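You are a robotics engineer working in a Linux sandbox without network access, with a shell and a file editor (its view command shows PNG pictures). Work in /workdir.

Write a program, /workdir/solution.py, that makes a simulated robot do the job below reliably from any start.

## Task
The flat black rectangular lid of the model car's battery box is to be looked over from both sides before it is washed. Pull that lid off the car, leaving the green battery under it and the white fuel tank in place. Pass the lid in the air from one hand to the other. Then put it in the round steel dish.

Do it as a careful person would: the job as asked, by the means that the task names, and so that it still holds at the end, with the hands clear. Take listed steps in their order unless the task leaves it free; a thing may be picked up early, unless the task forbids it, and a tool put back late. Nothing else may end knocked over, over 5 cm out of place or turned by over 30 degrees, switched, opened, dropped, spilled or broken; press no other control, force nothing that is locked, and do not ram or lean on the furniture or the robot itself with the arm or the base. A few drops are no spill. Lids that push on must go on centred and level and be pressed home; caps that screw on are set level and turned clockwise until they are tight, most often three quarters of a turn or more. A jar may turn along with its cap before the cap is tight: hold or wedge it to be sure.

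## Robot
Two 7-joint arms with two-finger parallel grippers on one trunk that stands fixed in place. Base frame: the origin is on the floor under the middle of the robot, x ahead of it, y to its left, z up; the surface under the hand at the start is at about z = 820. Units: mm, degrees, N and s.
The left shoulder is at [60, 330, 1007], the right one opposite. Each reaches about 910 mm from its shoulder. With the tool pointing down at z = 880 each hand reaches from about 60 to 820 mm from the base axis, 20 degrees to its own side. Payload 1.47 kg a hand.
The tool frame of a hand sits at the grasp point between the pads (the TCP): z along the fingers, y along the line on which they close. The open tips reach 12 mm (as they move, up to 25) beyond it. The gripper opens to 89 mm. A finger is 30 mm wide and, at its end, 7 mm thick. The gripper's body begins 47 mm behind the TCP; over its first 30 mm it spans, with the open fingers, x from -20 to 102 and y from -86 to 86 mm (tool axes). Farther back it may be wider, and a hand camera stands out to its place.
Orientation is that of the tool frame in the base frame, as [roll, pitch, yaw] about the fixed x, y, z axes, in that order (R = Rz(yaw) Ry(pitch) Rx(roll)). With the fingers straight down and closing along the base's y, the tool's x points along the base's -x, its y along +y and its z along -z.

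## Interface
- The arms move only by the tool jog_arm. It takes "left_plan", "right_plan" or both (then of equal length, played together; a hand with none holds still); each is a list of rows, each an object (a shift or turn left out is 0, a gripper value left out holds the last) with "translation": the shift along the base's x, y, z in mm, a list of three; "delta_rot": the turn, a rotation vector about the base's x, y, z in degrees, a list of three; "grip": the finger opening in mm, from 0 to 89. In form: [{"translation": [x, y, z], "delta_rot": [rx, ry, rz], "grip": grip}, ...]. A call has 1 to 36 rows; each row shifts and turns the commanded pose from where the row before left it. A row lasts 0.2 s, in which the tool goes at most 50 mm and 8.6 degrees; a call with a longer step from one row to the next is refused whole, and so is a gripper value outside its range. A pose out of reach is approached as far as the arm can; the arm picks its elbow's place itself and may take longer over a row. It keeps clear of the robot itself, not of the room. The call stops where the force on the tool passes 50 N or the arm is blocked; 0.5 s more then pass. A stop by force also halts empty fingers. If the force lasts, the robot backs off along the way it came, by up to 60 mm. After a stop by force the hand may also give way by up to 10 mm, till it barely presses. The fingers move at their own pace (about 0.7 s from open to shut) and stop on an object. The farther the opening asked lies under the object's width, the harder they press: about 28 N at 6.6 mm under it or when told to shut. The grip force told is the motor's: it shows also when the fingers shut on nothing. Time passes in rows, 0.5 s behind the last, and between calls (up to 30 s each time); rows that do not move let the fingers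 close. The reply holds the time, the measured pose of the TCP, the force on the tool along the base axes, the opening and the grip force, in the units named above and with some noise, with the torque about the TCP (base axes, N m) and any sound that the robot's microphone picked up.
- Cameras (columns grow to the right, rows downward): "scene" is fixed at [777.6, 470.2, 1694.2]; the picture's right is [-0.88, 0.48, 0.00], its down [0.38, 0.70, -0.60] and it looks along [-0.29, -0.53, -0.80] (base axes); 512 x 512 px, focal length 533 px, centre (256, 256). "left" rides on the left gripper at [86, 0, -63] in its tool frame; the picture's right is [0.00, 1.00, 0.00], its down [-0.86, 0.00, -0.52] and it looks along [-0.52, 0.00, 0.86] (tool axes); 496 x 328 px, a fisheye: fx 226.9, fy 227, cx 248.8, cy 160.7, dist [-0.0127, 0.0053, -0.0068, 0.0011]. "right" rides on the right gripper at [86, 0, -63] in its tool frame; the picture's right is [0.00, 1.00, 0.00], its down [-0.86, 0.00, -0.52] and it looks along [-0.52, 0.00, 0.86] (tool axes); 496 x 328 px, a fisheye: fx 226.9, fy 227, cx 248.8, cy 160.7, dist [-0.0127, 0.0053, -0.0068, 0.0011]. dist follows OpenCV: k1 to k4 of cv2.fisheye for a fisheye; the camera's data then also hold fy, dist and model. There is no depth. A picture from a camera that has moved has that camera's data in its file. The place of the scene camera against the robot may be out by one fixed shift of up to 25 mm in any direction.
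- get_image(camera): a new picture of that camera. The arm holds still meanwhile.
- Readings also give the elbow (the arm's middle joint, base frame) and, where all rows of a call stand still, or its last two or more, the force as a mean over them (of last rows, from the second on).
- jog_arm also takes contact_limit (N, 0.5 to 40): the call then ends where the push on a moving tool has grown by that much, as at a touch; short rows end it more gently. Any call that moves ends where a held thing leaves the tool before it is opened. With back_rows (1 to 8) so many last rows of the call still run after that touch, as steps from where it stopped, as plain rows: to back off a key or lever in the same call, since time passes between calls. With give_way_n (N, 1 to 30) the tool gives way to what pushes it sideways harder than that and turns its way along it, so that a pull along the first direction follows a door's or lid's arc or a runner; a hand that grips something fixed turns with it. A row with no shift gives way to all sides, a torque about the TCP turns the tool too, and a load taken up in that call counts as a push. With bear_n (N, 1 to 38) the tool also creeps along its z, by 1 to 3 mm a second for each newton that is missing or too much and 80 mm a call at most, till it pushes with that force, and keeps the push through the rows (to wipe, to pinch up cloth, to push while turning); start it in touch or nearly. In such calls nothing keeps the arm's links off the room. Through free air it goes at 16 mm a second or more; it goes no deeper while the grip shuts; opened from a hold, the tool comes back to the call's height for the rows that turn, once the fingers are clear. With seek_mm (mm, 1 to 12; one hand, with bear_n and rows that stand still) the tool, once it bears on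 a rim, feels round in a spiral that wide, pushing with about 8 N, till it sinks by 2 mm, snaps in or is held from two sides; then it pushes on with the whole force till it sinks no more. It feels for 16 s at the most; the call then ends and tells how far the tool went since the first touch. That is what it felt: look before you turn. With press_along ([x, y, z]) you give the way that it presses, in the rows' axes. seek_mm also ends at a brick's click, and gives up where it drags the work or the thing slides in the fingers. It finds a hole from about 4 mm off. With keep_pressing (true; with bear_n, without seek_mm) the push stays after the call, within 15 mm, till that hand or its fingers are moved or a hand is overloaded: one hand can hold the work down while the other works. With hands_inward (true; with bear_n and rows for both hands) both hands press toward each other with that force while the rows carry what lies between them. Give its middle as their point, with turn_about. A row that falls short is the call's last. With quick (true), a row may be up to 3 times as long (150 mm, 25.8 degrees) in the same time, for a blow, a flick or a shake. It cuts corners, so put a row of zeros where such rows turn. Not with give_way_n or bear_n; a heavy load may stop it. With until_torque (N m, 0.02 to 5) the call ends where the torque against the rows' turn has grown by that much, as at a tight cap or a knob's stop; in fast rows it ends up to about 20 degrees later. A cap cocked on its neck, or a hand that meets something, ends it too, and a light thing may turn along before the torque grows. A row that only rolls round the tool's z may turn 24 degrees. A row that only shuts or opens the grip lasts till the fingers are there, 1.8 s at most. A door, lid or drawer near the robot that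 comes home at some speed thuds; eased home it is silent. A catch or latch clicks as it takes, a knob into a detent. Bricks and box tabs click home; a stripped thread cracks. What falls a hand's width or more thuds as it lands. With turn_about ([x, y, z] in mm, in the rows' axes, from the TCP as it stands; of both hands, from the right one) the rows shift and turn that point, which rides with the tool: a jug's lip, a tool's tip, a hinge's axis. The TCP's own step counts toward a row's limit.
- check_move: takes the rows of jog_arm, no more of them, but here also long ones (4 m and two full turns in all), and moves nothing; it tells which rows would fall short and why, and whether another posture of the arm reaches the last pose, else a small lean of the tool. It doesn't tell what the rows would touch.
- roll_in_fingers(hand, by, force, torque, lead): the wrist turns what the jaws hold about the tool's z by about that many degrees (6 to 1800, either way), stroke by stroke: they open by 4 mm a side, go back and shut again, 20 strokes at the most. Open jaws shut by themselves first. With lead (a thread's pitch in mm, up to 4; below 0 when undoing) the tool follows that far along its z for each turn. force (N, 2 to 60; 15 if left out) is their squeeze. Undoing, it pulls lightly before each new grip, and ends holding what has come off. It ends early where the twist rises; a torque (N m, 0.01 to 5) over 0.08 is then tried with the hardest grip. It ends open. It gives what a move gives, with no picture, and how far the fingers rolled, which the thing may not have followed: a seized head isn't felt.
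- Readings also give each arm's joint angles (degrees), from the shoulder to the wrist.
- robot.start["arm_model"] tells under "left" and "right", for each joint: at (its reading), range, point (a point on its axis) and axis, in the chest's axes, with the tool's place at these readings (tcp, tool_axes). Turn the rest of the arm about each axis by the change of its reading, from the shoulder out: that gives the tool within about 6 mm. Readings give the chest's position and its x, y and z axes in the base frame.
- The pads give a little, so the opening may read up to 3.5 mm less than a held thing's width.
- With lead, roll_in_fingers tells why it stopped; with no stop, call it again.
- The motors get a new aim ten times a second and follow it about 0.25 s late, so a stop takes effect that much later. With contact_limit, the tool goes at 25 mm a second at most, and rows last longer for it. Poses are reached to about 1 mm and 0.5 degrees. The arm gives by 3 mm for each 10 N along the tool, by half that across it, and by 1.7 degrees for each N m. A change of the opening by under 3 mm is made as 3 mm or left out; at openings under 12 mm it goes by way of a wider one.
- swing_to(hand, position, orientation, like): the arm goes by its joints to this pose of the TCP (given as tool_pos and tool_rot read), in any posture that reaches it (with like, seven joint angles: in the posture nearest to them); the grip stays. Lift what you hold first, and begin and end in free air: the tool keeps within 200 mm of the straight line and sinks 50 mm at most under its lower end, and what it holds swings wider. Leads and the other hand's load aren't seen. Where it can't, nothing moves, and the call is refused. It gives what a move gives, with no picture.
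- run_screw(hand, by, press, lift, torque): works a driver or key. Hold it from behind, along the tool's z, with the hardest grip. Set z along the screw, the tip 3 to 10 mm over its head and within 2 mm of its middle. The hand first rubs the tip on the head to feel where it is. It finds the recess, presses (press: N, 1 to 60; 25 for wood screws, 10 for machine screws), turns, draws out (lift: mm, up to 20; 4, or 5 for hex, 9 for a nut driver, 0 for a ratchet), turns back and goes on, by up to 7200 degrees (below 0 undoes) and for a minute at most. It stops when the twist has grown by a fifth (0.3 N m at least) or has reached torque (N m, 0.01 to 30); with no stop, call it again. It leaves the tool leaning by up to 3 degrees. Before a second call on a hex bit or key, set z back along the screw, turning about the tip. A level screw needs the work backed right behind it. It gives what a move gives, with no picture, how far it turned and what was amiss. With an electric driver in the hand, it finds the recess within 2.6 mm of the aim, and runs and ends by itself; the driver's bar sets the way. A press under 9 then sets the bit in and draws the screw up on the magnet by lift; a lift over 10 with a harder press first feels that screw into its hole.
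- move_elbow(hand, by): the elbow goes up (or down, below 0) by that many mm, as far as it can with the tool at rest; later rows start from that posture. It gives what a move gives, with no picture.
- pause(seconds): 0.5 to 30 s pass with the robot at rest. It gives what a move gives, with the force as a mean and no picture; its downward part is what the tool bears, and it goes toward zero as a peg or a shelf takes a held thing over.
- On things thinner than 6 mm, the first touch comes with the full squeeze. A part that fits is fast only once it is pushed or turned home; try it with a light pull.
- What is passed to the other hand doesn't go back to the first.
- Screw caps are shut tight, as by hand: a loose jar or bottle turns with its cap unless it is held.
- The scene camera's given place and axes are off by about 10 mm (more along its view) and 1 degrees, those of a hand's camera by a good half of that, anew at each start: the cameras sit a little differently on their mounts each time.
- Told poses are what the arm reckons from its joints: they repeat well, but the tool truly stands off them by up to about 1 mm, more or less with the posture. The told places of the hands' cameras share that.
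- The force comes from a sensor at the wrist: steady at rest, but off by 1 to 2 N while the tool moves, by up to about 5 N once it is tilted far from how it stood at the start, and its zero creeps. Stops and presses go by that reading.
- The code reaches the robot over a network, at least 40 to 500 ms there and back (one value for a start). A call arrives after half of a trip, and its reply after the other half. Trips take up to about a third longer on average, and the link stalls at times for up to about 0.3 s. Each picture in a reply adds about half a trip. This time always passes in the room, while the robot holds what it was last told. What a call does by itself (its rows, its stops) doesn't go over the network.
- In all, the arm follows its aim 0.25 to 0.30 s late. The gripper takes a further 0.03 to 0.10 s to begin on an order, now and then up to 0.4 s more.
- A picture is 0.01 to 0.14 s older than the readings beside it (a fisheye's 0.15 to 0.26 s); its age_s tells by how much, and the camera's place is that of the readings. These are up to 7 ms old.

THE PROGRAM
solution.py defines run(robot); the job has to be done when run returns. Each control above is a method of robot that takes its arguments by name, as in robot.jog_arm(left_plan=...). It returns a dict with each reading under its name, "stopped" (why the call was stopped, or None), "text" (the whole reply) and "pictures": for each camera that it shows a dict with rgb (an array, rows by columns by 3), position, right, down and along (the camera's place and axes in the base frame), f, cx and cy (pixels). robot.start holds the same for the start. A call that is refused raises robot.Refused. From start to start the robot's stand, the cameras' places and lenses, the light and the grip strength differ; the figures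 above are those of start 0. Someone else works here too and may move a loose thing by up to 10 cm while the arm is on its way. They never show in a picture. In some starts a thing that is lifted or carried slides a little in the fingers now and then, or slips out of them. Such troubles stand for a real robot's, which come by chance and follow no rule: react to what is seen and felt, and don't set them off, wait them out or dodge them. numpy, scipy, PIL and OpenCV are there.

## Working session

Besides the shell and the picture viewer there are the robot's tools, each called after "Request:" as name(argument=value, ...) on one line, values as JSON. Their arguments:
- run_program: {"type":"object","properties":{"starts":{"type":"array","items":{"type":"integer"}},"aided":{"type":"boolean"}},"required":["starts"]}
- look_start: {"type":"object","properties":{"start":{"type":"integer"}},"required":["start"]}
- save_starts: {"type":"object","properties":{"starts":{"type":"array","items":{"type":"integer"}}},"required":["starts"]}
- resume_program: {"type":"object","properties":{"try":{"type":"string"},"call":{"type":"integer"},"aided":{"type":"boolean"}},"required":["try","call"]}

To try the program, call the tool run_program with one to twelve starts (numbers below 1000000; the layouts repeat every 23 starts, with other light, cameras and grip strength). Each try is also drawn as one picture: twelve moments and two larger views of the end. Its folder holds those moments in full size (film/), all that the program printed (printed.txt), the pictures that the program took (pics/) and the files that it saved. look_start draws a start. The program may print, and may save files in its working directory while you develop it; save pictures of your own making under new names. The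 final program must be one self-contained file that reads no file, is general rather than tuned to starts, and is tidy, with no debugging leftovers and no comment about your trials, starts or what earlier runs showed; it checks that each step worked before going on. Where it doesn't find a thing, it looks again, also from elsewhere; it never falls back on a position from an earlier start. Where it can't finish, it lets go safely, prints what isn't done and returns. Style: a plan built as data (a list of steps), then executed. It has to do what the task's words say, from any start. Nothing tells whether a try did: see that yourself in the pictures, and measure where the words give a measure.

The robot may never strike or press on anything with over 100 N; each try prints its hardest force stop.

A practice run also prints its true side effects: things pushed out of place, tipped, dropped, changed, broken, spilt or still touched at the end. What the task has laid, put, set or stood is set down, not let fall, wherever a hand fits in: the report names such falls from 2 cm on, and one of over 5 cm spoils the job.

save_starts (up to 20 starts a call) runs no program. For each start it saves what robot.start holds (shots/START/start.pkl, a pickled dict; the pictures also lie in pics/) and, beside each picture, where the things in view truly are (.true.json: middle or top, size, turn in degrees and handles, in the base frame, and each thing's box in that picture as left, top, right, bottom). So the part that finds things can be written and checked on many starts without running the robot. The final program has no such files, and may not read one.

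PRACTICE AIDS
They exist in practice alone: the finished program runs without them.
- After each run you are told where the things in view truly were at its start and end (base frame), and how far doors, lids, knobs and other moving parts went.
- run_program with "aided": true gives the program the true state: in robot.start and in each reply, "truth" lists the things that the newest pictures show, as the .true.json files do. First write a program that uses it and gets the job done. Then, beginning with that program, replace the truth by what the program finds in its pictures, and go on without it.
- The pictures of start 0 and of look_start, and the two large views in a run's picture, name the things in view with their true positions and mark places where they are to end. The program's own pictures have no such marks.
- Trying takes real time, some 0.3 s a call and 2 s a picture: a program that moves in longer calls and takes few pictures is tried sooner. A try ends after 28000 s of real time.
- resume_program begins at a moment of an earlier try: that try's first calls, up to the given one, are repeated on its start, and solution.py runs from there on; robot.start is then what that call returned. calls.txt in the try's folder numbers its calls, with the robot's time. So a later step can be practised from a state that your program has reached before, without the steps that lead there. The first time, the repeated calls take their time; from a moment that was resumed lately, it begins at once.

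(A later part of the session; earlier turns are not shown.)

```bash
cd /workdir && sed -n 1,420p dev/main.py
```

```text
"""Pull the battery box lid off the model car, pass it from the left hand to the right,
and set it down in the steel dish.  Units are mm, degrees and N, in the base frame."""

import math
from collections import namedtuple

import cv2
import numpy as np
from scipy.spatial.transform import Rotation

UP = np.array([0.0, 0.0, 1.0])

# Heights
TABLE = 820.0
DISH_RIM = TABLE + 25
SEAT = TABLE + 41.5            # top of the lid while it is on the battery box
CARRY = TABLE + 62             # top of the lid while it is carried
PASS = TABLE + 90              # top of the lid while it is passed on
CLEAR = TABLE + 145            # TCP with the fingers over everything on the car

# Sizes.  On the lid, u runs toward the car's front and v toward the tank.
DISH_RADIUS = 57.5
LID_HEIGHT = 8.0
NUB = (15.5, -9.0)             # u, v of the small stud on the lid
SHIFT = 17.0                   # how far the lid must leave the tank to let a finger in
END = 18.0                     # u of a grip on the lid's sides
TIP = 25.0                     # how far the nearly shut fingers reach beyond the TCP

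WORK_AREA = np.array([560.0, 0.0, TABLE])
SETBACKS_ALLOWED = 10

Spot = namedtuple("Spot", "score place yaw")
Template = namedtuple("Template", "rate margin enough")
Grip = namedtuple("Grip", "opening least most")
Step = namedtuple("Step", "name action remedy")

BY_NUB = Grip(opening=17, least=4, most=10)
BY_SIDES = Grip(opening=39, least=24, most=32)


class Setback(Exception):
    """A step did not have the result that it should have."""


def axes(yaw):
    """Level unit vectors: along the heading, and to the right of it."""
    c, s = math.cos(math.radians(yaw)), math.sin(math.radians(yaw))
    return np.array([c, s, 0.0]), np.array([s, -c, 0.0])


def at_height(point, z):
    return np.array([point[0], point[1], z])


def apart(a, b):
    return math.hypot(a[0] - b[0], a[1] - b[1])


def turn_between(a, b, period):
    return (b - a + period / 2) % period - period / 2


def spread(middle, half, step):
    return middle + np.arange(-half, half + step / 2, step)


# ---------------------------------------------------------------- seeing

def project(picture, points):
    """Pixel columns and rows of points of the room."""
    offset = points - picture["position"]
    x, y, z = (offset @ picture[axis] for axis in ("right", "down", "along"))
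    if "dist" in picture:
        radius = np.hypot(x, y) + 1e-9
        angle = np.arctan2(radius, z)
        scale = angle * np.polyval([*picture["dist"][::-1], 1.0], angle ** 2) / radius
    else:
        scale = 1.0 / np.maximum(z, 1e-3)
    return (picture["cx"] + picture["f"] * scale * x,
            picture["cy"] + picture.get("fy", picture["f"]) * scale * y)


def balanced(picture):
    """The picture with its usual colour, that of the table, scaled to 1."""
    rgb = picture["rgb"].astype(np.float32) + 12
    lit = rgb.sum(axis=2) >= np.percentile(rgb.sum(axis=2), 20)
    return dict(picture, rgb=rgb / np.median(rgb[lit], axis=0))


class TopView:
    """A picture redrawn on a level plane, with u along a heading and v to the right of it.
    Its methods give one value for each place within reach of the centre."""

    def __init__(self, picture, centre, yaw, reach, margin, step):
        half = round(reach / step)
        self.step, self.margin, self.count = step, round(margin / step), 2 * half + 1
        ticks = np.arange(-half - self.margin, half + self.margin + 1) * step
        u, v = axes(yaw)
        points = centre + ticks[None, :, None] * u + ticks[:, None, None] * v
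        columns, rows = (pixels.astype(np.float32) for pixels in project(picture, points))
        self.red, self.green, self.blue = cv2.split(cv2.remap(
            picture["rgb"], columns, rows, cv2.INTER_LINEAR, borderMode=cv2.BORDER_REPLICATE))
        self.grey = np.log((self.red + self.green + self.blue) / 3)
        self.places = self.at(points, 0, 0)

    def at(self, layer, u, v):
        column, row = self.margin + round(u / self.step), self.margin + round(v / self.step)
        return layer[row:row + self.count, column:column + self.count]

    def mean(self, layer, u0, u1, v0, v1):
        size = tuple(2 * int(side / self.step / 2) + 1 for side in (u1 - u0, v1 - v0))
        return self.at(cv2.blur(layer, size), (u0 + u1) / 2, (v0 + v1) / 2)

    def brighter(self, box, other, full):
        """From -1 to 1: how much brighter one box is than the other."""
        return np.tanh((self.mean(self.grey, *box) - self.mean(self.grey, *other)) / full)

    def slopes(self, half_full):
        """Brightness slopes along u and v, squashed so that weak edges count too."""
        along_v, along_u = np.gradient(cv2.GaussianBlur(self.grey, (0, 0), 0.8), self.step)
        size = np.hypot(along_u, along_v) + half_full
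        return along_u / size, along_v / size


def rate_car(view):
    """The white tank beside the lid, the dark front end, and the blue bumper ahead."""
    blue = np.clip(2.5 * (np.minimum(view.green, view.blue) - view.red), 0, 1)
    white = np.log(np.minimum(np.minimum(view.red, view.green), view.blue))
    bow = [(150, 175, -40, 10), (160, 185, 10, 70), (150, 175, 70, 120)]
    bumper = (np.mean([view.mean(blue, *box) for box in bow], axis=0)
              - np.maximum(view.mean(blue, 70, 130, -15, 95), view.mean(blue, 205, 235, -15, 95)))
    tank = (view.mean(white, -25, 25, 16, 44)
            - np.maximum(view.mean(white, -25, 25, -14, 8), view.mean(white, 45, 130, 0, 65)))
    return np.sqrt(np.clip(bumper, 0, None) * np.clip(tank, 0, None))


def rate_nub(view):
    """The nub shows as a dark square on the lid."""
    nub = (12.5, 19, -12, -6)
    return (view.brighter((5, 11, -12, -6), nub, 0.4) + view.brighter((21, 27, -12, -6), nub, 0.4)) / 2


def rate_seated_lid(view):
    """The white edge of the tank along the lid, the shadows at its ends, and its nub."""
    flange = sum(view.brighter((u, u + 16, 14, 17), (u, u + 16, 11, 14), 0.8) for u in (-26, -8, 10))
    ends = (view.brighter((27, 30, -11, 10), (30, 33, -11, 10), 0.4)
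            + view.brighter((-30, -27, -11, 10), (-33, -30, -11, 10), 0.4))
    return flange / 6 + ends / 8 + rate_nub(view) / 4


def rate_loose_lid(view):
    """A plain rectangle of the lid's size that is not the green battery."""
    along_u, along_v = (np.abs(slope) for slope in view.slopes(0.02))
    outline = [view.mean(along_v - along_u, -27, 27, v - 1, v + 1) for v in (-13.5, 13.5)]
    outline += [view.mean(along_u - along_v, u - 1, u + 1, -11, 11) for u in (-30, 30)]
    green = np.clip(np.log(view.green / np.maximum(view.red, view.blue)), 0, None)
    marks = view.mean((along_u + along_v) / 2 + green, -26, 26, -9, 9)
    return (np.mean(outline, axis=0) + np.min(outline, axis=0)) / 2 - marks


def rate_finger_room(view):
    """How bare the places are where two fingers would stand beside the lid's u end."""
    busy = np.hypot(*view.slopes(0.15))
    patches = [view.mean(busy, u - 5, u + 5, v - 5, v + 5)
               for u in (END - 10, END, END + 10) for v in (-25, 25)]
    return 1 - np.max(patches, axis=0)


def rate_dish(view):
    """A round rim of the dish's size with something bright inside."""
    along_u, along_v = view.slopes(0.02)
    ways = [axes(angle)[0][:2] for angle in range(0, 360, 5)]
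    rim = np.mean([-c * view.at(along_u, DISH_RADIUS * c, DISH_RADIUS * s)
                   - s * view.at(along_v, DISH_RADIUS * c, DISH_RADIUS * s) for c, s in ways], axis=0)
    bright = view.mean(np.clip(2 * view.grey - 0.6, 0, 1), -38, 38, -38, 38)
    return rim * np.clip(bright / 0.12, 0, 1)


CAR = Template(rate_car, margin=240, enough=0.45)
SEATED_LID = Template(rate_seated_lid, margin=36, enough=0.45)
LOOSE_LID = Template(rate_loose_lid, margin=34, enough=0.2)
LID_NUB = Template(rate_nub, margin=30, enough=0.25)
FINGER_ROOM = Template(rate_finger_room, margin=36, enough=0.7)
DISH = Template(rate_dish, margin=64, enough=0.35)


def search(picture, template, centre, reach, step, yaws=(0,), rises=(0,)):
    """The spot within reach of the centre that fits the template best."""
    best = Spot(-np.inf, centre, 0.0)
    for rise in rises:
        for yaw in yaws:
            view = TopView(picture, centre + rise * UP, yaw, reach, template.margin, step)
            scores = template.rate(view)
            index = np.unravel_index(np.argmax(scores), scores.shape)
            if scores[index] > best.score:
                best = Spot(float(scores[index]), view.places[index], float(yaw))
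    return best


def middle_of(first, second, template):
    """One spot from two opposite views, in which the camera's mounting errors cancel."""
    turn = turn_between(first.yaw, second.yaw, 180)
    score = min(first.score, second.score)
    if score < template.enough or apart(first.place, second.place) > 35 or abs(turn) > 8:
        return None
    return Spot(score, (first.place + second.place) / 2, first.yaw + turn / 2)


# ---------------------------------------------------------------- moving

def orientation(yaw, lean):
    """Fingers down with the camera behind the heading, then leaned by a rotation vector."""
    return (Rotation.from_rotvec(lean, degrees=True)
            * Rotation.from_euler("xyz", [180, 0, 180 + yaw], degrees=True))


class Hand:
    """One arm with its gripper and camera."""

    def __init__(self, robot, name, side):
        self.robot, self.name, self.reading = robot, name, robot.start
        self.shoulder = np.array(robot.start["chest position"]) + [60, 330 * side, 0]
        self.middle_yaw = 150 * side        # the wrist turns 180 degrees either way from here
        self.home = np.array([330, 260 * side, TABLE + 260])
        self.grip = None                    # how the lid is held, if it is
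        self.lid_in_tool = np.zeros(3)

    @property
    def position(self):
        return np.array(self.reading[self.name + "_tool_pos"])

    @property
    def rotation(self):
        return Rotation.from_euler("xyz", self.reading[self.name + "_tool_rot"], degrees=True)

    @property
    def gap(self):
        return self.reading[self.name + "_finger_gap"]

    @property
    def lid(self):
        """Where the middle of the held lid's top is."""
        return self.position + self.rotation.apply(self.lid_in_tool)

    def within_wrist_range(self, yaw):
        return self.middle_yaw + np.clip(turn_between(self.middle_yaw, yaw, 360), -176, 176)

    def stance(self):
        """The yaw and the lean that the tool has now."""
        across = np.cross(-UP, self.rotation.apply(UP))
        lean = np.degrees(across / np.sinc(math.asin(min(np.linalg.norm(across), 1.0)) / np.pi))
        upright = Rotation.from_rotvec(-lean, degrees=True) * self.rotation
        yaw = upright.as_euler("xyz", degrees=True)[2] - 180
        return self.middle_yaw + turn_between(self.middle_yaw, yaw, 360), lean

    def lean_to_reach(self, point):
        """The least outward lean of the tool with which the arm reaches a point."""
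        outward = at_height(point - self.shoulder, 0)
        outward /= np.linalg.norm(outward)
        for angle in range(0, 40, 2):
            lean = angle * np.cross(outward, UP)
            wrist = point + Rotation.from_rotvec(lean, degrees=True).apply(247 * UP - 76 * outward)
            if np.linalg.norm(wrist - self.shoulder) < 632:
                break
        return lean

    def play(self, rows, **options):
        """Runs the rows and tells why they were stopped, if they were."""
        for first in range(0, len(rows), 36):
            self.reading = self.robot.jog_arm(**{self.name + "_plan": rows[first:first + 36]}, **options)
            if self.reading["stopped"]:
                break
        if self.grip and not self.grip.least < self.gap < self.grip.most:
            self.grip = None
            raise Setback(f"the lid left the {self.name} hand")
        return self.reading["stopped"]

    def go(self, point, yaw=None, lean=None, pace=40, opening=None):
        """Moves straight to a point, at so many mm a row; what is left out stays as it is."""
        yaw_now, lean_now = self.stance()
        turn = 0 if yaw is None else self.within_wrist_range(yaw) - yaw_now
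        tilt = np.zeros(3) if lean is None else np.asarray(lean) - lean_now
        shift = point - self.position
        count = math.ceil(max(np.linalg.norm(shift) / pace, (abs(turn) + np.linalg.norm(tilt)) / 8, 1))
        path = [orientation(yaw_now + turn * part, lean_now + tilt * part) for part in np.linspace(0, 1, count + 1)]
        rows = [{"translation": (shift / count).tolist(),
                 "delta_rot": (after * before.inv()).as_rotvec(degrees=True).tolist()}
                for before, after in zip(path, path[1:])]
        if opening is not None:
            rows = [dict(row, grip=opening) for row in rows]
        stopped = self.play(rows)
        if stopped or np.linalg.norm(point - self.position) > 8:
            raise Setback(f"the {self.name} hand did not get where it should ({stopped})")

    def feel(self, shift, limit=3, pace=1.2):
        """Moves slowly by a shift and tells whether it met something on the way."""
        count = math.ceil(np.linalg.norm(shift) / pace)
        return bool(self.play([{"translation": (shift / count).tolist()}] * count, contact_limit=limit))

    def rise_to(self, z):
        if self.position[2] < z - 1:
            self.go(at_height(self.position, z), pace=20)

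    def carry(self, place, yaw=None, lean=None, pace=25):
        """Moves the held lid to a place."""
        rotation = self.rotation if yaw is None else orientation(yaw, lean)
        self.go(place - rotation.apply(self.lid_in_tool), yaw, lean, pace)

    def take(self, grip, lid):
        """Shuts the fingers on the lid, which lies at the given place."""
        self.play([{"grip": 0}])
        if not grip.least < self.gap < grip.most:
            found = self.gap
            self.play([{"grip": grip.opening}])
            raise Setback(f"the {self.name} fingers shut to {found} mm, which is not the lid")
        self.grip = grip
        self.lid_in_tool = self.rotation.inv().apply(lid - self.position)

    def release(self):
        grip, self.grip = self.grip, None
        self.play([{"grip": grip.opening}])

    def look(self):
        self.play([{}])
        return balanced(self.robot.get_image(camera=self.name)["pictures"][self.name])

    def look_from(self, point, yaw):
        self.go(point, yaw, self.lean_to_reach(point), opening=89)
        return self.look()


# ---------------------------------------------------------------- the job

class Job:
    """The hands, and what is known so far."""

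    def __init__(self, robot):
        self.robot = robot
        self.left, self.right = Hand(robot, "left", 1), Hand(robot, "right", -1)
        self.hand = self.left       # the hand in charge of the lid
        self.seat = None            # the lid's spot on the car
        self.lid = None             # where the lid lay when it was last seen or let go
        self.sides_free = False     # whether fingers fit beside the lid's u end
        self.dish = None

    def pictures_of_table(self):
        """Ever more pictures of the work area: from where the cameras are, then from elsewhere."""
        for camera in ("left", "right", "scene"):
            yield balanced(self.robot.get_image(camera=camera)["pictures"][camera])
        hand = self.right if self.left.grip else self.left
        hand.rise_to(CLEAR)
        for x, y in ((600, 250), (650, 0), (450, 0)):
            yield hand.look_from(np.array([x, y if hand is self.left else -y, TABLE + 280]), 0)
        hand.go(hand.home)

    def find(self, name, template, z, step, yaws=(0,)):
        for picture in self.pictures_of_table():
            spot = search(picture, template, at_height(WORK_AREA, z), 330, step, yaws)
            if spot.score >= template.enough:
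                return spot
        raise Setback(f"the {name} is not to be seen")


def find_car(job):
    job.seat = job.find("car", CAR, SEAT, 5, range(0, 360, 6))


def find_dish(job):
    job.dish = job.find("dish", DISH, DISH_RIM, 2.5).place


def measure_lid(job):
    """Looks at the seated lid from above, then closely from both ends."""
    hand, rough = job.left, job.seat

    def locate(picture, guess, reach, swing):
        spot = search(picture, SEATED_LID, guess.place, reach, 1, spread(guess.yaw, swing, 3))
        return search(picture, SEATED_LID, spot.place, 3, 1 / 3, spread(spot.yaw, 3, 0.5))

    hand.rise_to(CLEAR)
    rough = locate(hand.look_from(at_height(rough.place, CLEAR + 20), rough.yaw), rough, 130, 24)
    if rough.score < SEATED_LID.enough:
        raise Setback("the lid is not where the car was seen")
    over = rough.place + NUB[1] * axes(rough.yaw)[1] + 62 * UP
    hand.go(at_height(over, CLEAR), lean=hand.lean_to_reach(at_height(over, CLEAR)))
    spots = [locate(hand.look_from(over, rough.yaw + turn), rough, 30, 6) for turn in (0, 180)]
    lid = middle_of(*spots, SEATED_LID)
    if lid is None:
        raise Setback("the two views of the lid do not agree")
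    job.seat = job.lid = lid


def take_by_nub(hand, lid):
    u, v = axes(lid.yaw)
    nub = lid.place + NUB[0] * u + NUB[1] * v
    hand.go(nub + (TIP + 24) * UP, lid.yaw + 180, np.zeros(3), opening=BY_NUB.opening)
    hand.go(nub + (TIP + 12) * UP, pace=6)
    if not hand.feel(-22 * UP):
        raise Setback("the fingers did not meet the lid's top")
    hand.take(BY_NUB, at_height(lid.place, hand.position[2] - TIP))


def take_by_sides(hand, lid):
    end = lid.place + END * axes(lid.yaw)[0]
    hand.go(end + (TIP + 20) * UP, lid.yaw + 180, np.zeros(3), opening=BY_SIDES.opening)
    hand.go(end + (TIP + 8) * UP, pace=6)
    if hand.feel(-17 * UP):
        hand.go(hand.position + 0.3 * UP)
    hand.take(BY_SIDES, lid.place)
    hand.lid_in_tool[1] = 0


def pull_lid_off(job):
    """Pulls the lid up by its nub and rests it on the car, a finger's room from the tank."""
    if job.sides_free:
        return
    hand, seat = job.left, job.seat
    take_by_nub(hand, job.lid)
    hand.carry(hand.lid + 7 * UP, pace=2)
    hand.carry(at_height(seat.place - SHIFT * axes(seat.yaw)[1], hand.lid[2]), seat.yaw + 180, np.zeros(3), pace=5)
```

```bash
cd /workdir && sed -n 420,900p dev/main.py; cat dev/show.sh dev/stat.py dev/data.py dev/vis.py
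```

```text
    hand.carry(at_height(seat.place - SHIFT * axes(seat.yaw)[1], hand.lid[2]), seat.yaw + 180, np.zeros(3), pace=5)
    if not hand.feel(-12 * UP, limit=2, pace=1):
        raise Setback("the lid found nothing to rest on")
    job.lid, job.sides_free = seat._replace(place=hand.lid - UP), True
    hand.release()
    hand.rise_to(job.lid.place[2] + TIP + 18)


def pick_lid_up(job):
    hand = job.hand
    (take_by_sides if job.sides_free else take_by_nub)(hand, job.lid)
    hand.carry(at_height(hand.lid, max(CARRY, hand.lid[2] + 15)), pace=10)


def find_loose_lid(job):
    """Looks for the lid round where it last was, measures it, and chooses a grip."""
    hand = job.hand
    if hand.grip:
        return
    last = at_height(hand.lid, TABLE + LID_HEIGHT)
    hand.rise_to(CLEAR)
    heading = hand.middle_yaw + (120 if hand.stance()[0] > hand.middle_yaw else -120)
    for dx, dy in ((0, 0), (-90, 0), (0, -90), (0, 90), (90, 0)):
        centre = last + [dx, dy, 0]
        picture = hand.look_from(at_height(centre, CLEAR), heading)
        rough = search(picture, LOOSE_LID, centre, 90, 1, range(0, 180, 4), (0, 12, 24, 36))
        if rough.score < LOOSE_LID.enough:
            continue
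        views = []
        for yaw in (heading + 180, heading):
            picture = hand.look_from(at_height(rough.place + 45 * axes(yaw)[0], CLEAR), yaw)
            views.append((picture, search(picture, LOOSE_LID, rough.place, 30, 0.7,
                                          spread(rough.yaw, 8, 1), spread(0, 12, 4))))
        lid = middle_of(views[0][1], views[1][1], LOOSE_LID)
        if lid:
            return choose_grip(job, lid, views)
    raise Setback("the lid is not to be seen")


def choose_grip(job, lid, views):
    """Heads the lid toward an end with room beside it, or else toward its nub."""
    def best_end(template, reach):
        scores = {turn: np.mean([search(picture, template, spot.place, reach, 0.7, [lid.yaw + turn]).score
                                 for picture, spot in views]) for turn in (0, 180)}
        turn = max(scores, key=scores.get)
        return lid._replace(yaw=lid.yaw + turn, score=scores[turn])

    lid = lid._replace(place=at_height(lid.place, max(lid.place[2], TABLE + LID_HEIGHT)))
    roomy = best_end(FINGER_ROOM, 0)
    job.sides_free = roomy.score >= FINGER_ROOM.enough
    job.lid = roomy if job.sides_free else best_end(LID_NUB, 2)
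    job.hand.go(at_height(lid.place, CLEAR), job.lid.yaw + 180, job.hand.lean_to_reach(at_height(lid.place, CLEAR)))


def meeting_place(job):
    return at_height(job.seat.place - 135 * axes(job.seat.yaw)[1], PASS)


GIVING = (270, np.array([-20.0, 0.0, 0.0]))
TAKING = (-90, np.array([45.0, 0.0, 0.0]))


def taking_point(lid):
    """The right TCP with its fingers round the free end of the lid that the left hand offers."""
    tips = lid + orientation(*GIVING).apply([-13, 0, 6])
    return tips - orientation(*TAKING).apply(TIP * UP)


def make_right_ready(job):
    back = orientation(*TAKING).apply(-130 * UP)
    job.right.go(taking_point(meeting_place(job)) + back, *TAKING, opening=50)


def offer_lid(job):
    job.left.carry(at_height(meeting_place(job), max(job.left.lid[2], CARRY + 10)))
    make_right_ready(job)
    job.left.carry(meeting_place(job), *GIVING)


def pass_lid(job):
    left, right = job.left, job.right
    ahead = orientation(*TAKING).apply(UP)
    try:
        right.go(taking_point(left.lid) - 45 * ahead)
        if right.feel(taking_point(left.lid) - right.position, limit=4, pace=5):
            raise Setback("the right hand met something before it was round the lid")
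        right.take(BY_SIDES, left.lid)
        left.release()
        left.go(left.position - left.rotation.apply(35 * UP), pace=12)
        right.play([{}])
    except Setback:
        if not right.grip:
            right.go(right.position - 130 * ahead, opening=50)
        raise
    job.hand = right


def park_left(job):
    job.left.rise_to(CLEAR + 20)
    job.left.go(job.left.home, job.left.middle_yaw + 60, np.zeros(3))


def bring_over_dish(job):
    """Follows the dish with the hand's camera until the lid hangs over its middle."""
    hand = job.right
    for _ in range(4):
        hand.carry(at_height(job.dish, CARRY))
        picture = hand.look()
        spot = search(picture, DISH, at_height(job.dish, DISH_RIM), 130, 1.5, rises=spread(0, 12, 4))
        if spot.score < DISH.enough:
            find_dish(job)
            continue
        job.dish = spot.place
        if apart(job.dish, hand.lid) < 12:
            return
    raise Setback("the dish does not show under the lid")


def set_lid_down(job):
    hand = job.right
    hand.carry(at_height(job.dish, DISH_RIM + 22), pace=10)
    if not hand.feel(-42 * UP) or hand.lid[2] > DISH_RIM + 6:
        hand.carry(at_height(hand.lid, CARRY), pace=10)
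        raise Setback("the lid did not meet the floor of the dish")
    hand.release()
    hand.rise_to(hand.position[2] + 70)


def check_lid_in_dish(job):
    picture = job.right.look()
    dish = search(picture, DISH, at_height(job.dish, DISH_RIM), 130, 1.5, rises=spread(0, 12, 4))
    lid = search(picture, LOOSE_LID, at_height(dish.place, TABLE + 12), 25, 1, range(0, 180, 4), spread(0, 12, 6))
    if dish.score < DISH.enough or lid.score < LOOSE_LID.enough:
        raise Setback("the lid does not show in the dish")


def park_right(job):
    job.right.rise_to(CLEAR)
    job.right.go(job.right.home, job.right.middle_yaw + 60, np.zeros(3))


def pick_up_again(job):
    if not job.hand.grip:
        pick_lid_up(job)


def give_up(job):
    for hand in (job.left, job.right):
        try:
            if hand.grip:
                hand.feel(-(hand.lid[2] - TABLE) * UP, pace=2)
                hand.release()
            hand.rise_to(CLEAR + 20)
        except (Setback, job.robot.Refused) as trouble:
            print(f"While clearing the {hand.name} hand: {trouble}")


RETRIEVE = [find_loose_lid, pick_up_again]
PLAN = [
    Step("find the dish", find_dish, []),
    Step("find the car", find_car, []),
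    Step("move the right hand aside", park_right, []),
    Step("measure the lid", measure_lid, [park_left, find_car]),
    Step("pull the lid off the car", pull_lid_off, [find_loose_lid]),
    Step("pick the lid up", pick_lid_up, [find_loose_lid]),
    Step("offer the lid to the right hand", offer_lid, [park_right, *RETRIEVE]),
    Step("pass the lid to the right hand", pass_lid, [park_right, *RETRIEVE, offer_lid]),
    Step("clear the left hand", park_left, []),
    Step("bring the lid over the dish", bring_over_dish, RETRIEVE),
    Step("set the lid down in the dish", set_lid_down, [*RETRIEVE, bring_over_dish]),
    Step("check that the lid is in the dish", check_lid_in_dish, [*RETRIEVE, bring_over_dish, set_lid_down]),
    Step("clear the right hand", park_right, []),
]


def run(robot):
    job = Job(robot)
    setbacks = 0
    for index, step in enumerate(PLAN):
        actions = [step.action]
        while actions:
            try:
                actions.pop(0)(job)
            except (Setback, robot.Refused) as trouble:
                print(f"Trying to {step.name}: {trouble}")
                setbacks += 1
                if setbacks > SETBACKS_ALLOWED:
                    give_up(job)
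                    print("Not done: " + "; ".join(left.name for left in PLAN[index:]))
                    return
                actions = [*step.remedy, step.action]
    print("Done: the lid lies in the dish.")
#!/bin/bash
# show.sh RUN FROM TO
sed -e 's/ dish \[.*//' -e 's/\.0\b//g' -e 's/  */ /g' -e 's/the force on the tool change/touch/' runs/$1/out.txt | grep -v '/look ' | awk -v a=$2 -v b=$3 '/^[0-9]/{n=$1} n>=a&&n<=b'
import sys,re,glob; sys.path.insert(0,'dev')
from data import *
for d in sorted(glob.glob(f'runs/{sys.argv[1]}_*'),key=lambda s:int(s.split('start')[1])):
    L=open(d+'/out.txt').read().split('\n')
    S=[l for l in L if 'seated_lid' in l]
    num=lambda s:np.array([float(x) for x in re.findall(r'-?\d+\.?\d*',s)])
    a,b=num(S[3])[1:],num(S[5])[1:]
    lg=pickle.load(open(d+'/log.pkl','rb')); t=truth(lg[3])
    e=(a+b)/2
    out=f'{d[5:]:16s} scores {num(S[1])[1]:.2f} {a[0]:.2f} {b[0]:.2f}'
    if t:
        c,u,v=frame(t); out+=f' err u {(e[1:4]-c)@u:5.1f} v {(e[1:4]-c)@v:5.1f} yaw {e[4]-123:4.1f} half {(a[1:4]-b[1:4])@u/2:5.1f} {(a[1:4]-b[1:4])@v/2:5.1f}'
    out+=' | dish '+' '.join(f'{num(l)[1]:.2f}' for l in L if 'see dish' in l)+' | end '+' '.join([f'{num(l)[1]:.2f}' for l in L if 'see loose' in l][-1:])
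    print(out)
import sys; sys.path.insert(0,'dev')
from vis import *
import json, glob
def start(s):
    st=pickle.load(open(f'shots/{s}/start.pkl','rb'))
    T={}
    for c in ('scene','left','right'):
        for t in json.load(open(f'shots/{s}/pics/000_{c}.true.json'))['things']: T[t['name']]=t
    return st,T
def frame(t,z=861.5):
    c=np.array(t['centre']); c[2]=z; a=np.radians(t['yaw'])
    return c,-np.array([np.cos(a),np.sin(a),0]),np.array([-np.sin(a),np.cos(a),0])
def log(name): return pickle.load(open(f'runs/{name}/log.pkl','rb'))
def truth(e,name='battery box lid'):
    for t in e['rep']['truth']:
        if t['name']==name: return t
import numpy as np, cv2, pickle
from PIL import Image
from scipy.spatial.transform import Rotation as Ro
np.set_printoptions(precision=2, suppress=True, linewidth=200)
def project(pic, P):
    d = np.asarray(P, float) - pic['position']
    x, y, z = d@pic['right'], d@pic['down'], d@pic['along']
    if 'dist' in pic:
        r = np.hypot(x, y)+1e-9; t = np.arctan2(r, z); k = pic['dist']; t2=t*t
        td = t*(1+t2*(k[0]+t2*(k[1]+t2*(k[2]+t2*k[3]))))
        return np.stack([pic['cx']+pic['f']*td*x/r, pic['cy']+pic['fy']*td*y/r], -1)
    return np.stack([pic['cx']+pic['f']*x/z, pic['cy']+pic['f']*y/z], -1)
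def ortho(pic, c, u, v, w, h, res):
    a = (np.arange(int(w/res))+.5)*res-w/2; b = (np.arange(int(h/res))+.5)*res-h/2
    A, B = np.meshgrid(a, b)
    P = np.asarray(c,float)+A[...,None]*u+B[...,None]*v
    uv = project(pic, P).astype(np.float32)
    return cv2.remap(pic['rgb'], uv[...,0], uv[...,1], cv2.INTER_CUBIC)
def gam(im,g=0.6): return (255*(im/255.)**g).astype(np.uint8)
def sheet(ims, n, path):
    h=max(i.shape[0] for i in ims); w=max(i.shape[1] for i in ims)
    W=np.zeros((h*((len(ims)+n-1)//n), w*n,3),np.uint8)
    for k,i in enumerate(ims):
        if i.ndim==2: i=np.dstack([i]*3)
        W[h*(k//n):h*(k//n)+i.shape[0], w*(k%n):w*(k%n)+i.shape[1]]=i
    Image.fromarray(W).save(path)
```

```bash
cd /workdir && cp dev/main.py solution.py && cp dev/main.py dev/main_v1.py && ls runs | tail -20; dev/show.sh 014_start28 1 120 | cut -c1-200
```

```text
012_start16
012_start17
012_start18
012_start23
012_start26
012_start29
013_start19
013_start20
014_start10
014_start21
014_start22
014_start24
014_start25
014_start27
014_start28
014_start30
014_start31
014_start32
014_start33
014_start7
3 t3.7 park_right/go r [ 329.7 -259.9 1078.9] F [ 0. 0.4 -0.1] gap 88.7 lid [717, 60, 860] -57 0
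4 t7.9 measure_lid/look_from/go l [685.1 66.3 984.9] F [ 0.4 -0.5 -0.2] gap 88.7 lid [717, 60, 860] -57 0
 see seated_lid pic 2 0.68 [721.6 53.2 861.5] 126
 see seated_lid pic 2 0.65 [721.3 53. 861.5] 123.5
7 t10.8 measure_lid/go l [713.8 47.7 966.7] F [ 0.2 -0.3 0.2] gap 88.7 lid [717, 60, 860] -57 0
8 t12.8 measure_lid/look_from/go l [713.8 48. 921.8] F [ 0. -0.2 0. ] gap 88.7 lid [717, 60, 860] -57 0
 see seated_lid pic 3 0.81 [721.9 52.1 861.5] 123.5
 see seated_lid pic 3 0.76 [721.8 51.7 861.5] 122.5
11 t19 measure_lid/look_from/go l [713.8 48.6 924.4] F [ 0.2 -0.3 0.1] gap 88.7 lid [717, 60, 860] -57 0
 see seated_lid pic 4 0.81 [714.7 70.2 861.5] 123.5
 see seated_lid pic 4 0.77 [714.3 70.3 861.5] 124
14 t21.5 pull_lid_off/take_by_nub/go l [702.4 68.9 910.2] F [ 0.4 -0.1 0.2] gap 17.3 lid [717, 60, 860] -57 0
15 t22.5 pull_lid_off/take_by_nub/go l [701.4 69.4 898.3] F [ 0.2 -0.1 -0.1] gap 17.3 lid [717, 60, 860] -57 0
16 t25.8 pull_lid_off/take_by_nub/feel l [701.9 69.1 886.1] F [ 0.2 -0.2 0.9] gap 17.3 STOP touch lid [718, 60, 860] -57 0
17 t26.8 pull_lid_off/take_by_nub/take l [702. 69.3 886. ] F [0.8 0.1 0.1] gap 7.2 lid [718, 60, 860] -57 0
18 t28.2 pull_lid_off/carry/go l [701.9 69.2 893.4] F [ 0.4 -0.1 0.2] gap 7.2 ['heard: pop'] lid [718, 60, 868] -57 1
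19 t29.6 pull_lid_off/carry/go l [688.3 60.3 893. ] F [ 0.6 -0.5 -0.4] gap 7.2 lid [704, 52, 867] -57 1
20 t31.8 pull_lid_off/feel l [688.4 59.5 888.6] F [ 0.1 -0.3 1. ] gap 7.2 STOP touch lid [704, 51, 862] -57 2
21 t32.8 pull_lid_off/release l [688.3 59.5 888.5] F [ 0.2 -0.3 0.4] gap 16.7 lid [705, 51, 862] -56 5
22 t33.7 pull_lid_off/rise_to/go l [687.5 60.9 905.8] F [ 0.5 -0.3 0.1] gap 16.7 lid [705, 51, 862] -56 5
23 t35 pick_lid_up/take_by_sides/go l [694.8 65.3 907.5] F [ 0.1 -0.3 0.4] gap 38.8 lid [705, 51, 862] -56 5
24 t36 pick_lid_up/take_by_sides/go l [694.5 65.6 895.1] F [ 0.2 -0.1 0.2] gap 38.8 lid [705, 51, 862] -56 5
25 t39.6 pick_lid_up/take_by_sides/feel l [694.6 66.7 879. ] F [-0.2 -0.3 0.1] gap 38.8 lid [705, 51, 862] -56 5
26 t40.9 pick_lid_up/take_by_sides/take l [694.7 66.5 879.5] F [ 0.2 -0.2 0.2] gap 29.3 lid [704, 51, 862] -57 6
27 t42.1 pick_lid_up/carry/go l [694.3 66.8 899.2] F [0.4 0. 0.3] gap 0 STOP the held thing left the tool lid [705, 52, 862] -53 5
PRINT Trying to pick the lid up: the lid left the left hand
28 t43.7 find_loose_lid/rise_to/go l [694.1 67.1 965.2] F [ 0.1 -0.1 0.4] gap 0 lid [705, 52, 862] -53 5
29 t45.5 find_loose_lid/look_from/go l [704. 51.5 964.2] F [-0.2 0.3 -0.3] gap 88.7 lid [705, 52, 862] -53 5
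 see loose_lid pic 5 0.42 [710. 58.7 852. ] 128
32 t52.9 find_loose_lid/look_from/go l [711.3 104.6 964.2] F [0.1 0. 0. ] gap 88.7 lid [705, 52, 862] -53 5
 see loose_lid pic 6 0.39 [703. 46.1 852. ] 128
35 t60 find_loose_lid/look_from/go l [708.4 13.1 965.7] F [ 0.4 -0.3 0. ] gap 88.7 lid [705, 52, 862] -53 5
 see loose_lid pic 7 0.45 [709.2 59.8 856. ] 129
 see finger_room pic 7 0.47 [703. 46.1 852. ] 128.5
 see finger_room pic 7 0.47 [709.2 59.8 856. ] 128.5
 see finger_room pic 7 0.45 [703. 46.1 852. ] 308.5
 see finger_room pic 7 0.49 [709.2 59.8 856. ] 308.5
 see nub pic 7 0.87 [703.7 47.5 852. ] 128.5
 see nub pic 7 0.86 [709.7 60.2 856. ] 128.5
 see nub pic 7 0.11 [702.3 48.2 852. ] 308.5
 see nub pic 7 0.07 [706.8 60.5 856. ] 308.5
38 t63.2 find_loose_lid/choose_grip/go l [706.4 52.4 965.8] F [ 0.3 -0.1 0.3] gap 88.7 lid [705, 52, 862] -53 5
39 t64.4 pick_lid_up/take_by_nub/go l [689.2 59.3 902.6] F [-0.1 -0.3 0.3] gap 16.7 lid [705, 52, 862] -53 5
40 t65.4 pick_lid_up/take_by_nub/go l [689.2 59.2 889.8] F [ 0.1 -0.1 0.1] gap 16.7 lid [705, 52, 862] -53 5
41 t67.2 pick_lid_up/take_by_nub/feel l [690. 59.5 888. ] F [ 0.4 -0.2 0.9] gap 16.7 STOP touch lid [706, 52, 862] -53 6
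42 t68.2 pick_lid_up/take_by_nub/take l [689.4 59.6 888.5] F [0.6 0.6 1.7] gap 6.8 lid [705, 52, 862] -53 3
43 t69.2 pick_lid_up/carry/go l [688.9 59.5 906.1] F [ 0.2 0. -0.1] gap 6.8 lid [704, 52, 879] -53 4
44 t70.9 offer_lid/carry/go l [602.4 2.2 916.7] F [ 0.2 -0.3 -0.3] gap 0 STOP the held thing left the tool lid [641, 13, 828] -56 168
PRINT Trying to offer the lid to the right hand: the lid left the left hand
45 t71.7 park_right/go r [ 330.1 -260.7 1080.6] F [ 0.1 0.1 -0.2] gap 88.7 lid [641, 13, 828] -56 168
46 t73 find_loose_lid/rise_to/go l [602.3 2.5 965.1] F [0.3 0.1 0.1] gap 0 lid [641, 13, 828] -56 168
47 t74.7 find_loose_lid/look_from/go l [619.6 -4.8 965.2] F [ 0.2 -0.5 0.2] gap 88.7 lid [641, 13, 828] -56 168
 see loose_lid pic 8 0.30 [642.2 25.6 840. ] 124
50 t82 find_loose_lid/look_from/go l [641.8 70.8 964.8] F [ 0. -0.1 0.2] gap 88.7 lid [641, 13, 828] -56 168
 see loose_lid pic 9 0.19 [638.2 5.2 840. ] 121
53 t88.9 find_loose_lid/look_from/go l [642.2 -19. 965.1] F [0.3 0.2 0. ] gap 88.7 lid [641, 13, 828] -56 168
 see loose_lid pic 10 0.43 [642.8 23.5 836. ] 124
56 t91.5 find_loose_lid/look_from/go l [529.4 -3.7 965.2] F [ 0.2 -0.3 0.5] gap 88.7 lid [641, 13, 828] -56 168
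 see loose_lid pic 11 0.08 [623.8 32.2 864. ] 140
59 t95.5 find_loose_lid/look_from/go l [618.8 -94.5 964.2] F [ 0.3 0.1 -0.8] gap 88.7 lid [641, 13, 828] -56 168
 see loose_lid pic 12 0.06 [511.1 -37. 864. ] 108
62 t99.9 find_loose_lid/look_from/go l [619. 86.2 964.7] F [0.4 0.1 0.2] gap 88.7 lid [641, 13, 828] -56 168
 see loose_lid pic 13 0.19 [641.2 40.2 852. ] 124
65 t104 find_loose_lid/look_from/go l [709.1 -4.2 965.8] F [0.1 0.3 1. ] gap 88.7 lid [641, 13, 828] -56 168
 see loose_lid pic 14 0.12 [645.7 25.1 840. ] 124
PRINT Trying to offer the lid to the right hand: the lid is not to be seen
68 t107 park_right/go r [ 330.1 -260.7 1080.5] F [ 0. -0.1 -0.3] gap 88.7 lid [641, 13, 828] -56 168
69 t107.9 find_loose_lid/look_from/go l [722.3 -22.1 965.2] F [0.3 0.2 0.2] gap 88.7 lid [641, 13, 828] -56 168
 see loose_lid pic 15 0.21 [647.3 22.5 840. ] 124
72 t116.5 find_loose_lid/look_from/go l [647.8 67.7 964.9] F [ 0.1 -0.6 -0.1] gap 88.7 lid [641, 13, 828] -56 168
 see loose_lid pic 16 0.22 [638.5 4.9 836. ] 126
75 t123.3 find_loose_lid/look_from/go l [647.2 -21.9 965.5] F [0.1 0. 0.3] gap 88.7 lid [641, 13, 828] -56 168
 see loose_lid pic 17 0.38 [643.1 23.9 840. ] 123
 see finger_room pic 17 0.78 [638.5 4.9 836. ] 124.5
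 see finger_room pic 17 0.83 [643.1 23.9 840. ] 124.5
 see finger_room pic 17 0.70 [638.5 4.9 836. ] 304.5
 see finger_room pic 17 0.61 [643.1 23.9 840. ] 304.5
78 t126.4 find_loose_lid/choose_grip/go l [640.9 14.2 965.5] F [ 0.1 -0.4 0.3] gap 88.7 lid [641, 13, 828] -56 168
79 t127.7 pick_up_again/pick_lid_up/take_by_sides/go l [631. 29.3 882.3] F [ 0.6 0. -0.1] gap 38.8 lid [641, 13, 828] -56 168
80 t128.7 pick_up_again/pick_lid_up/take_by_sides/go l [630.1 29. 871.7] F [ 0.1 -0.3 0.4] gap 38.8 lid [641, 13, 828] -56 168
81 t132.3 pick_up_again/pick_lid_up/take_by_sides/feel l [630.7 29.5 855. ] F [ 0. -0.1 0.2] gap 38.8 lid [641, 13, 828] -56 168
82 t133.3 pick_up_again/pick_lid_up/take_by_sides/take l [630.8 29.6 855.1] F [0.2 0. 0.6] gap 27.9 lid [641, 13, 828] -56 168
83 t134.9 pick_up_again/pick_lid_up/carry/go l [630.1 29. 899.3] F [-0.1 -0.3 -0.1] gap 27.9 lid [641, 13, 872] -56 168
84 t136.1 offer_lid/carry/go l [594.8 2.6 908.4] F [ 0.1 0. -0.2] gap 28.3 lid [605, -14, 881] -56 171
85 t138.4 offer_lid/make_right_ready/go r [ 605.4 -135.8 1017.5] F [-0.1 -0.1 -0.3] gap 50 lid [605, -13, 881] -55 171
86 t140.6 offer_lid/carry/go l [605.3 9.2 919.8] F [ 0.4 0.1 -0.2] gap 28.3 lid [605, -19, 901] -90 152
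87 t141.8 pass_lid/go r [605.4 -78.4 958.9] F [0.3 0.3 0.2] gap 50 lid [606, -18, 901] -90 152
88 t144.4 pass_lid/feel r [605.2 -44.4 926.3] F [0.1 0.1 0. ] gap 50 lid [605, -19, 901] -90 152
89 t145.7 pass_lid/take r [604.9 -44.5 926.5] F [-1.6 -0.1 0.6] gap 28.9 lid [606, -18, 901] -90 152
90 t147.2 pass_lid/release l [606.1 9.4 920. ] F [ 0.1 -0.2 0.2] gap 39.1 lid [606, -18, 901] -90 152
91 t148.4 pass_lid/go l [605.5 21.4 952.5] F [ 0.5 -0.4 0.4] gap 39.1 lid [606, -18, 901] -90 152
92 t149.2 pass_lid r [605.2 -44.5 926.5] F [ 0.3 -0.1 0.4] gap 28.9 lid [606, -18, 901] -90 152
93 t150.2 park_left/rise_to/go l [605.6 21.8 985.3] F [ 0.1 -0.1 -0.1] gap 39.1 lid [606, -18, 901] -90 152
94 t153 park_left/go l [ 329.2 260.2 1079.2] F [-0.1 -0.6 0.5] gap 39.1 lid [606, -19, 900] -90 152
95 t155 bring_over_dish/carry/go r [484.3 -73.7 898.3] F [0. 0.4 0. ] gap 28.9 lid [485, -47, 872] -90 152
 see dish pic 18 0.63 [497. -47. 841.] 0
98 t156.9 bring_over_dish/carry/go r [497. -77.6 899.1] F [-0.1 0.3 -0.1] gap 28.9 lid [498, -51, 873] -90 152
 see dish pic 19 0.66 [497. -47. 841.] 0
101 t159.1 set_lid_down/carry/go r [496.2 -78.8 883.6] F [0.1 0.2 0.2] gap 28.9 lid [497, -52, 857] -90 152
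102 t162.9 set_lid_down/feel r [496.9 -78. 866.9] F [0.3 0.3 0.7] gap 28.9 STOP touch lid [498, -52, 841] -90 152
103 t163.9 set_lid_down/release r [496.6 -77.9 866.6] F [-0.2 0.5 -0.1] gap 38.8 lid [499, -56, 828] -84 167
104 t165.4 set_lid_down/rise_to/go r [496. -77.6 936.8] F [0. 0.3 0.2] gap 38.8 lid [499, -56, 828] -84 167
 see dish pic 20 0.46 [497. -47. 845.] 0
 see loose_lid pic 20 0.54 [496.6 -53.1 838. ] 96
107 t168.1 park_right/rise_to/go r [496.3 -77.7 965.4] F [ 0.1 0.2 -0.2] gap 38.8 lid [499, -56, 828] -84 167
108 t170.1 park_right/go r [ 330. -260.1 1079.5] F [ 0. -0.3 -0.4] gap 38.8 lid [499, -56, 828] -84 167
PRINT Done: the lid lies in the dish.
```

Request:
run_program(starts=[100,101])

```text
start 100: the program ran to its end; ended at 77 s after 53 calls; force stops 0; side effects: none; picture: runs/015_start100/film.png
truly, at the start (base frame, mm): model car middle [741.0, 78.0, 880.0], turned -57.0 degrees; battery box lid middle [717.0, 60.0, 860.0], turned -57.0 degrees; steel parts dish middle [500.0, -50.0, 832.0], turned -90.0 degrees; front foam wheel middle [616.0, 123.0, 850.0], turned -57.0 degrees; front left steering knuckle middle [624.0, 128.0, 850.0], turned to -0.0 degrees (shut -18.0, open 18.0); front left suspension arm middle [652.0, 139.0, 841.0], turned to -0.0 degrees (shut 0.0, open 4.0)
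truly, at the end (base frame, mm): model car middle [742.0, 77.0, 880.0], turned -57.0 degrees; battery box lid middle [505.0, -52.0, 831.0], turned -89.0 degrees; steel parts dish middle [500.0, -50.0, 832.0], turned -90.0 degrees; front foam wheel middle [616.0, 123.0, 850.0], turned -57.0 degrees; front left steering knuckle middle [624.0, 128.0, 850.0], turned to -0.1 degrees (shut -18.0, open 18.0); front left suspension arm middle [652.0, 139.0, 841.0], turned to -0.0 degrees (shut 0.0, open 4.0); front left tie rod middle [670.0, 118.0, 849.0], turned to 0.1 degrees (shut -20.0, open 20.0); nitro engine middle [702.0, -237.0, 865.0], turned -110.0 degrees
truly, parts that move: front left steering knuckle turns from -18 (shut) to 18 (open) degrees: -0 at the start, -0.1 to -0 on the way, -0.1 at the end; front left suspension arm turns from 0 (shut) to 4 (open) degrees: -0 at the start, -0 to -0 on the way, -0 at the end; tank lid turns from 0 (shut) to 85 (open) degrees: -0 at the start, -0 to -0 on the way, -0 at the end; front belt pulley turns from 0 (shut) to 360 (open) degrees: 1.4 at the start, 1.2 to 2.1 on the way, 1.8 at the end; front left tie rod turns from -20 (shut) to 20 (open) degrees: 0 at the start, 0 to 0.1 on the way, 0.1 at the end; front right tie rod turns from -20 (shut) to 20 (open) degrees: 0 at the start, 0 to 0 on the way, 0 at the end; brake lever turns from 0 (shut) to 25 (open) degrees: -0 at the start, -0 to -0 on the way, -0 at the end; rear belt pulley turns from 0 (shut) to 360 (open) degrees: 1.9 at the start, 1.9 to 2.5 on the way, 2.5 at the end
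Done: the lid lies in the dish.

start 101: the program ran to its end; ended at 84 s after 49 calls; force stops 0; side effects: none; picture: runs/015_start101/film.png
truly, at the start (base frame, mm): model car middle [691.0, 78.0, 880.0], turned -57.0 degrees; battery box lid middle [667.0, 61.0, 860.0], turned -57.0 degrees; steel parts dish middle [450.0, -50.0, 832.0], turned -90.0 degrees; clutch shoe middle [617.0, -54.0, 822.0], turned -51.0 degrees; pinion gear middle [604.0, -11.0, 824.0], turned -90.0 degrees; clutch shoe middle [619.0, -27.0, 822.0], turned -54.0 degrees; front foam wheel middle [566.0, 123.0, 850.0], turned -57.0 degrees; nitro engine middle [652.0, -237.0, 865.0], turned -110.0 degrees; clutch nut middle [619.0, 5.0, 830.0], turned -80.0 degrees; exhaust coupler middle [605.0, 65.0, 833.0], turned -90.0 degrees; exhaust coupler middle [617.0, 50.0, 833.0], turned -90.0 degrees; exhaust coupler middle [631.0, 33.0, 833.0], turned -90.0 degrees; flywheel middle [645.0, -3.0, 826.0], turned -54.0 degrees; clutch bell middle [672.0, -42.0, 833.0], turned -90.0 degrees; front left suspension arm middle [602.0, 139.0, 841.0], turned to -0.0 degrees (shut 0.0, open 4.0)
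truly, at the end (base frame, mm): model car middle [692.0, 77.0, 880.0], turned -57.0 degrees; battery box lid middle [449.0, -54.0, 831.0], turned -90.0 degrees; steel parts dish middle [450.0, -50.0, 832.0], turned -90.0 degrees; front foam wheel middle [567.0, 122.0, 850.0], turned -57.0 degrees; front left steering knuckle middle [575.0, 128.0, 850.0], turned to -0.1 degrees (shut -18.0, open 18.0); front left suspension arm middle [602.0, 138.0, 841.0], turned to -0.0 degrees (shut 0.0, open 4.0); front left tie rod middle [620.0, 118.0, 849.0], turned to 0.1 degrees (shut -20.0, open 20.0); nitro engine middle [652.0, -237.0, 865.0], turned -110.0 degrees; front belt pulley middle [621.0, 86.0, 842.0], turned to 2.6 degrees (shut 0.0, open 360.0); exhaust coupler middle [605.0, 65.0, 833.0], turned -90.0 degrees; front right suspension arm middle [675.0, 186.0, 841.0], turned to -0.0 degrees (shut 0.0, open 4.0); exhaust coupler middle [617.0, 50.0, 833.0], turned -90.0 degrees; front right steering knuckle middle [693.0, 205.0, 850.0], turned to -0.1 degrees (shut -18.0, open 18.0); front right tie rod middle [689.0, 163.0, 849.0], turned to 0.1 degrees (shut -20.0, open 20.0); clutch shoe middle [617.0, -54.0, 822.0], turned -51.0 degrees; front foam wheel middle [701.0, 210.0, 850.0], turned -57.0 degrees
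truly, parts that move: front left suspension arm turns from 0 (shut) to 4 (open) degrees: -0 at the start, -0 to -0 on the way, -0 at the end; tank lid turns from 0 (shut) to 85 (open) degrees: -0 at the start, -0 to -0 on the way, -0 at the end; front belt pulley turns from 0 (shut) to 360 (open) degrees: 1.4 at the start, 1.4 to 2.8 on the way, 2.6 at the end; front left tie rod turns from -20 (shut) to 20 (open) degrees: 0 at the start, 0 to 0.1 on the way, 0.1 at the end; front right tie rod turns from -20 (shut) to 20 (open) degrees: 0 at the start, 0 to 0.1 on the way, 0.1 at the end; brake lever turns from 0 (shut) to 25 (open) degrees: -0 at the start, -0 to -0 on the way, -0 at the end; front left steering knuckle turns from -18 (shut) to 18 (open) degrees: -0 at the start, -0.1 to -0 on the way, -0.1 at the end; rear belt pulley turns from 0 (shut) to 360 (open) degrees: 1.9 at the start, 1.9 to 3.5 on the way, 3.5 at the end
Done: the lid lies in the dish.
```

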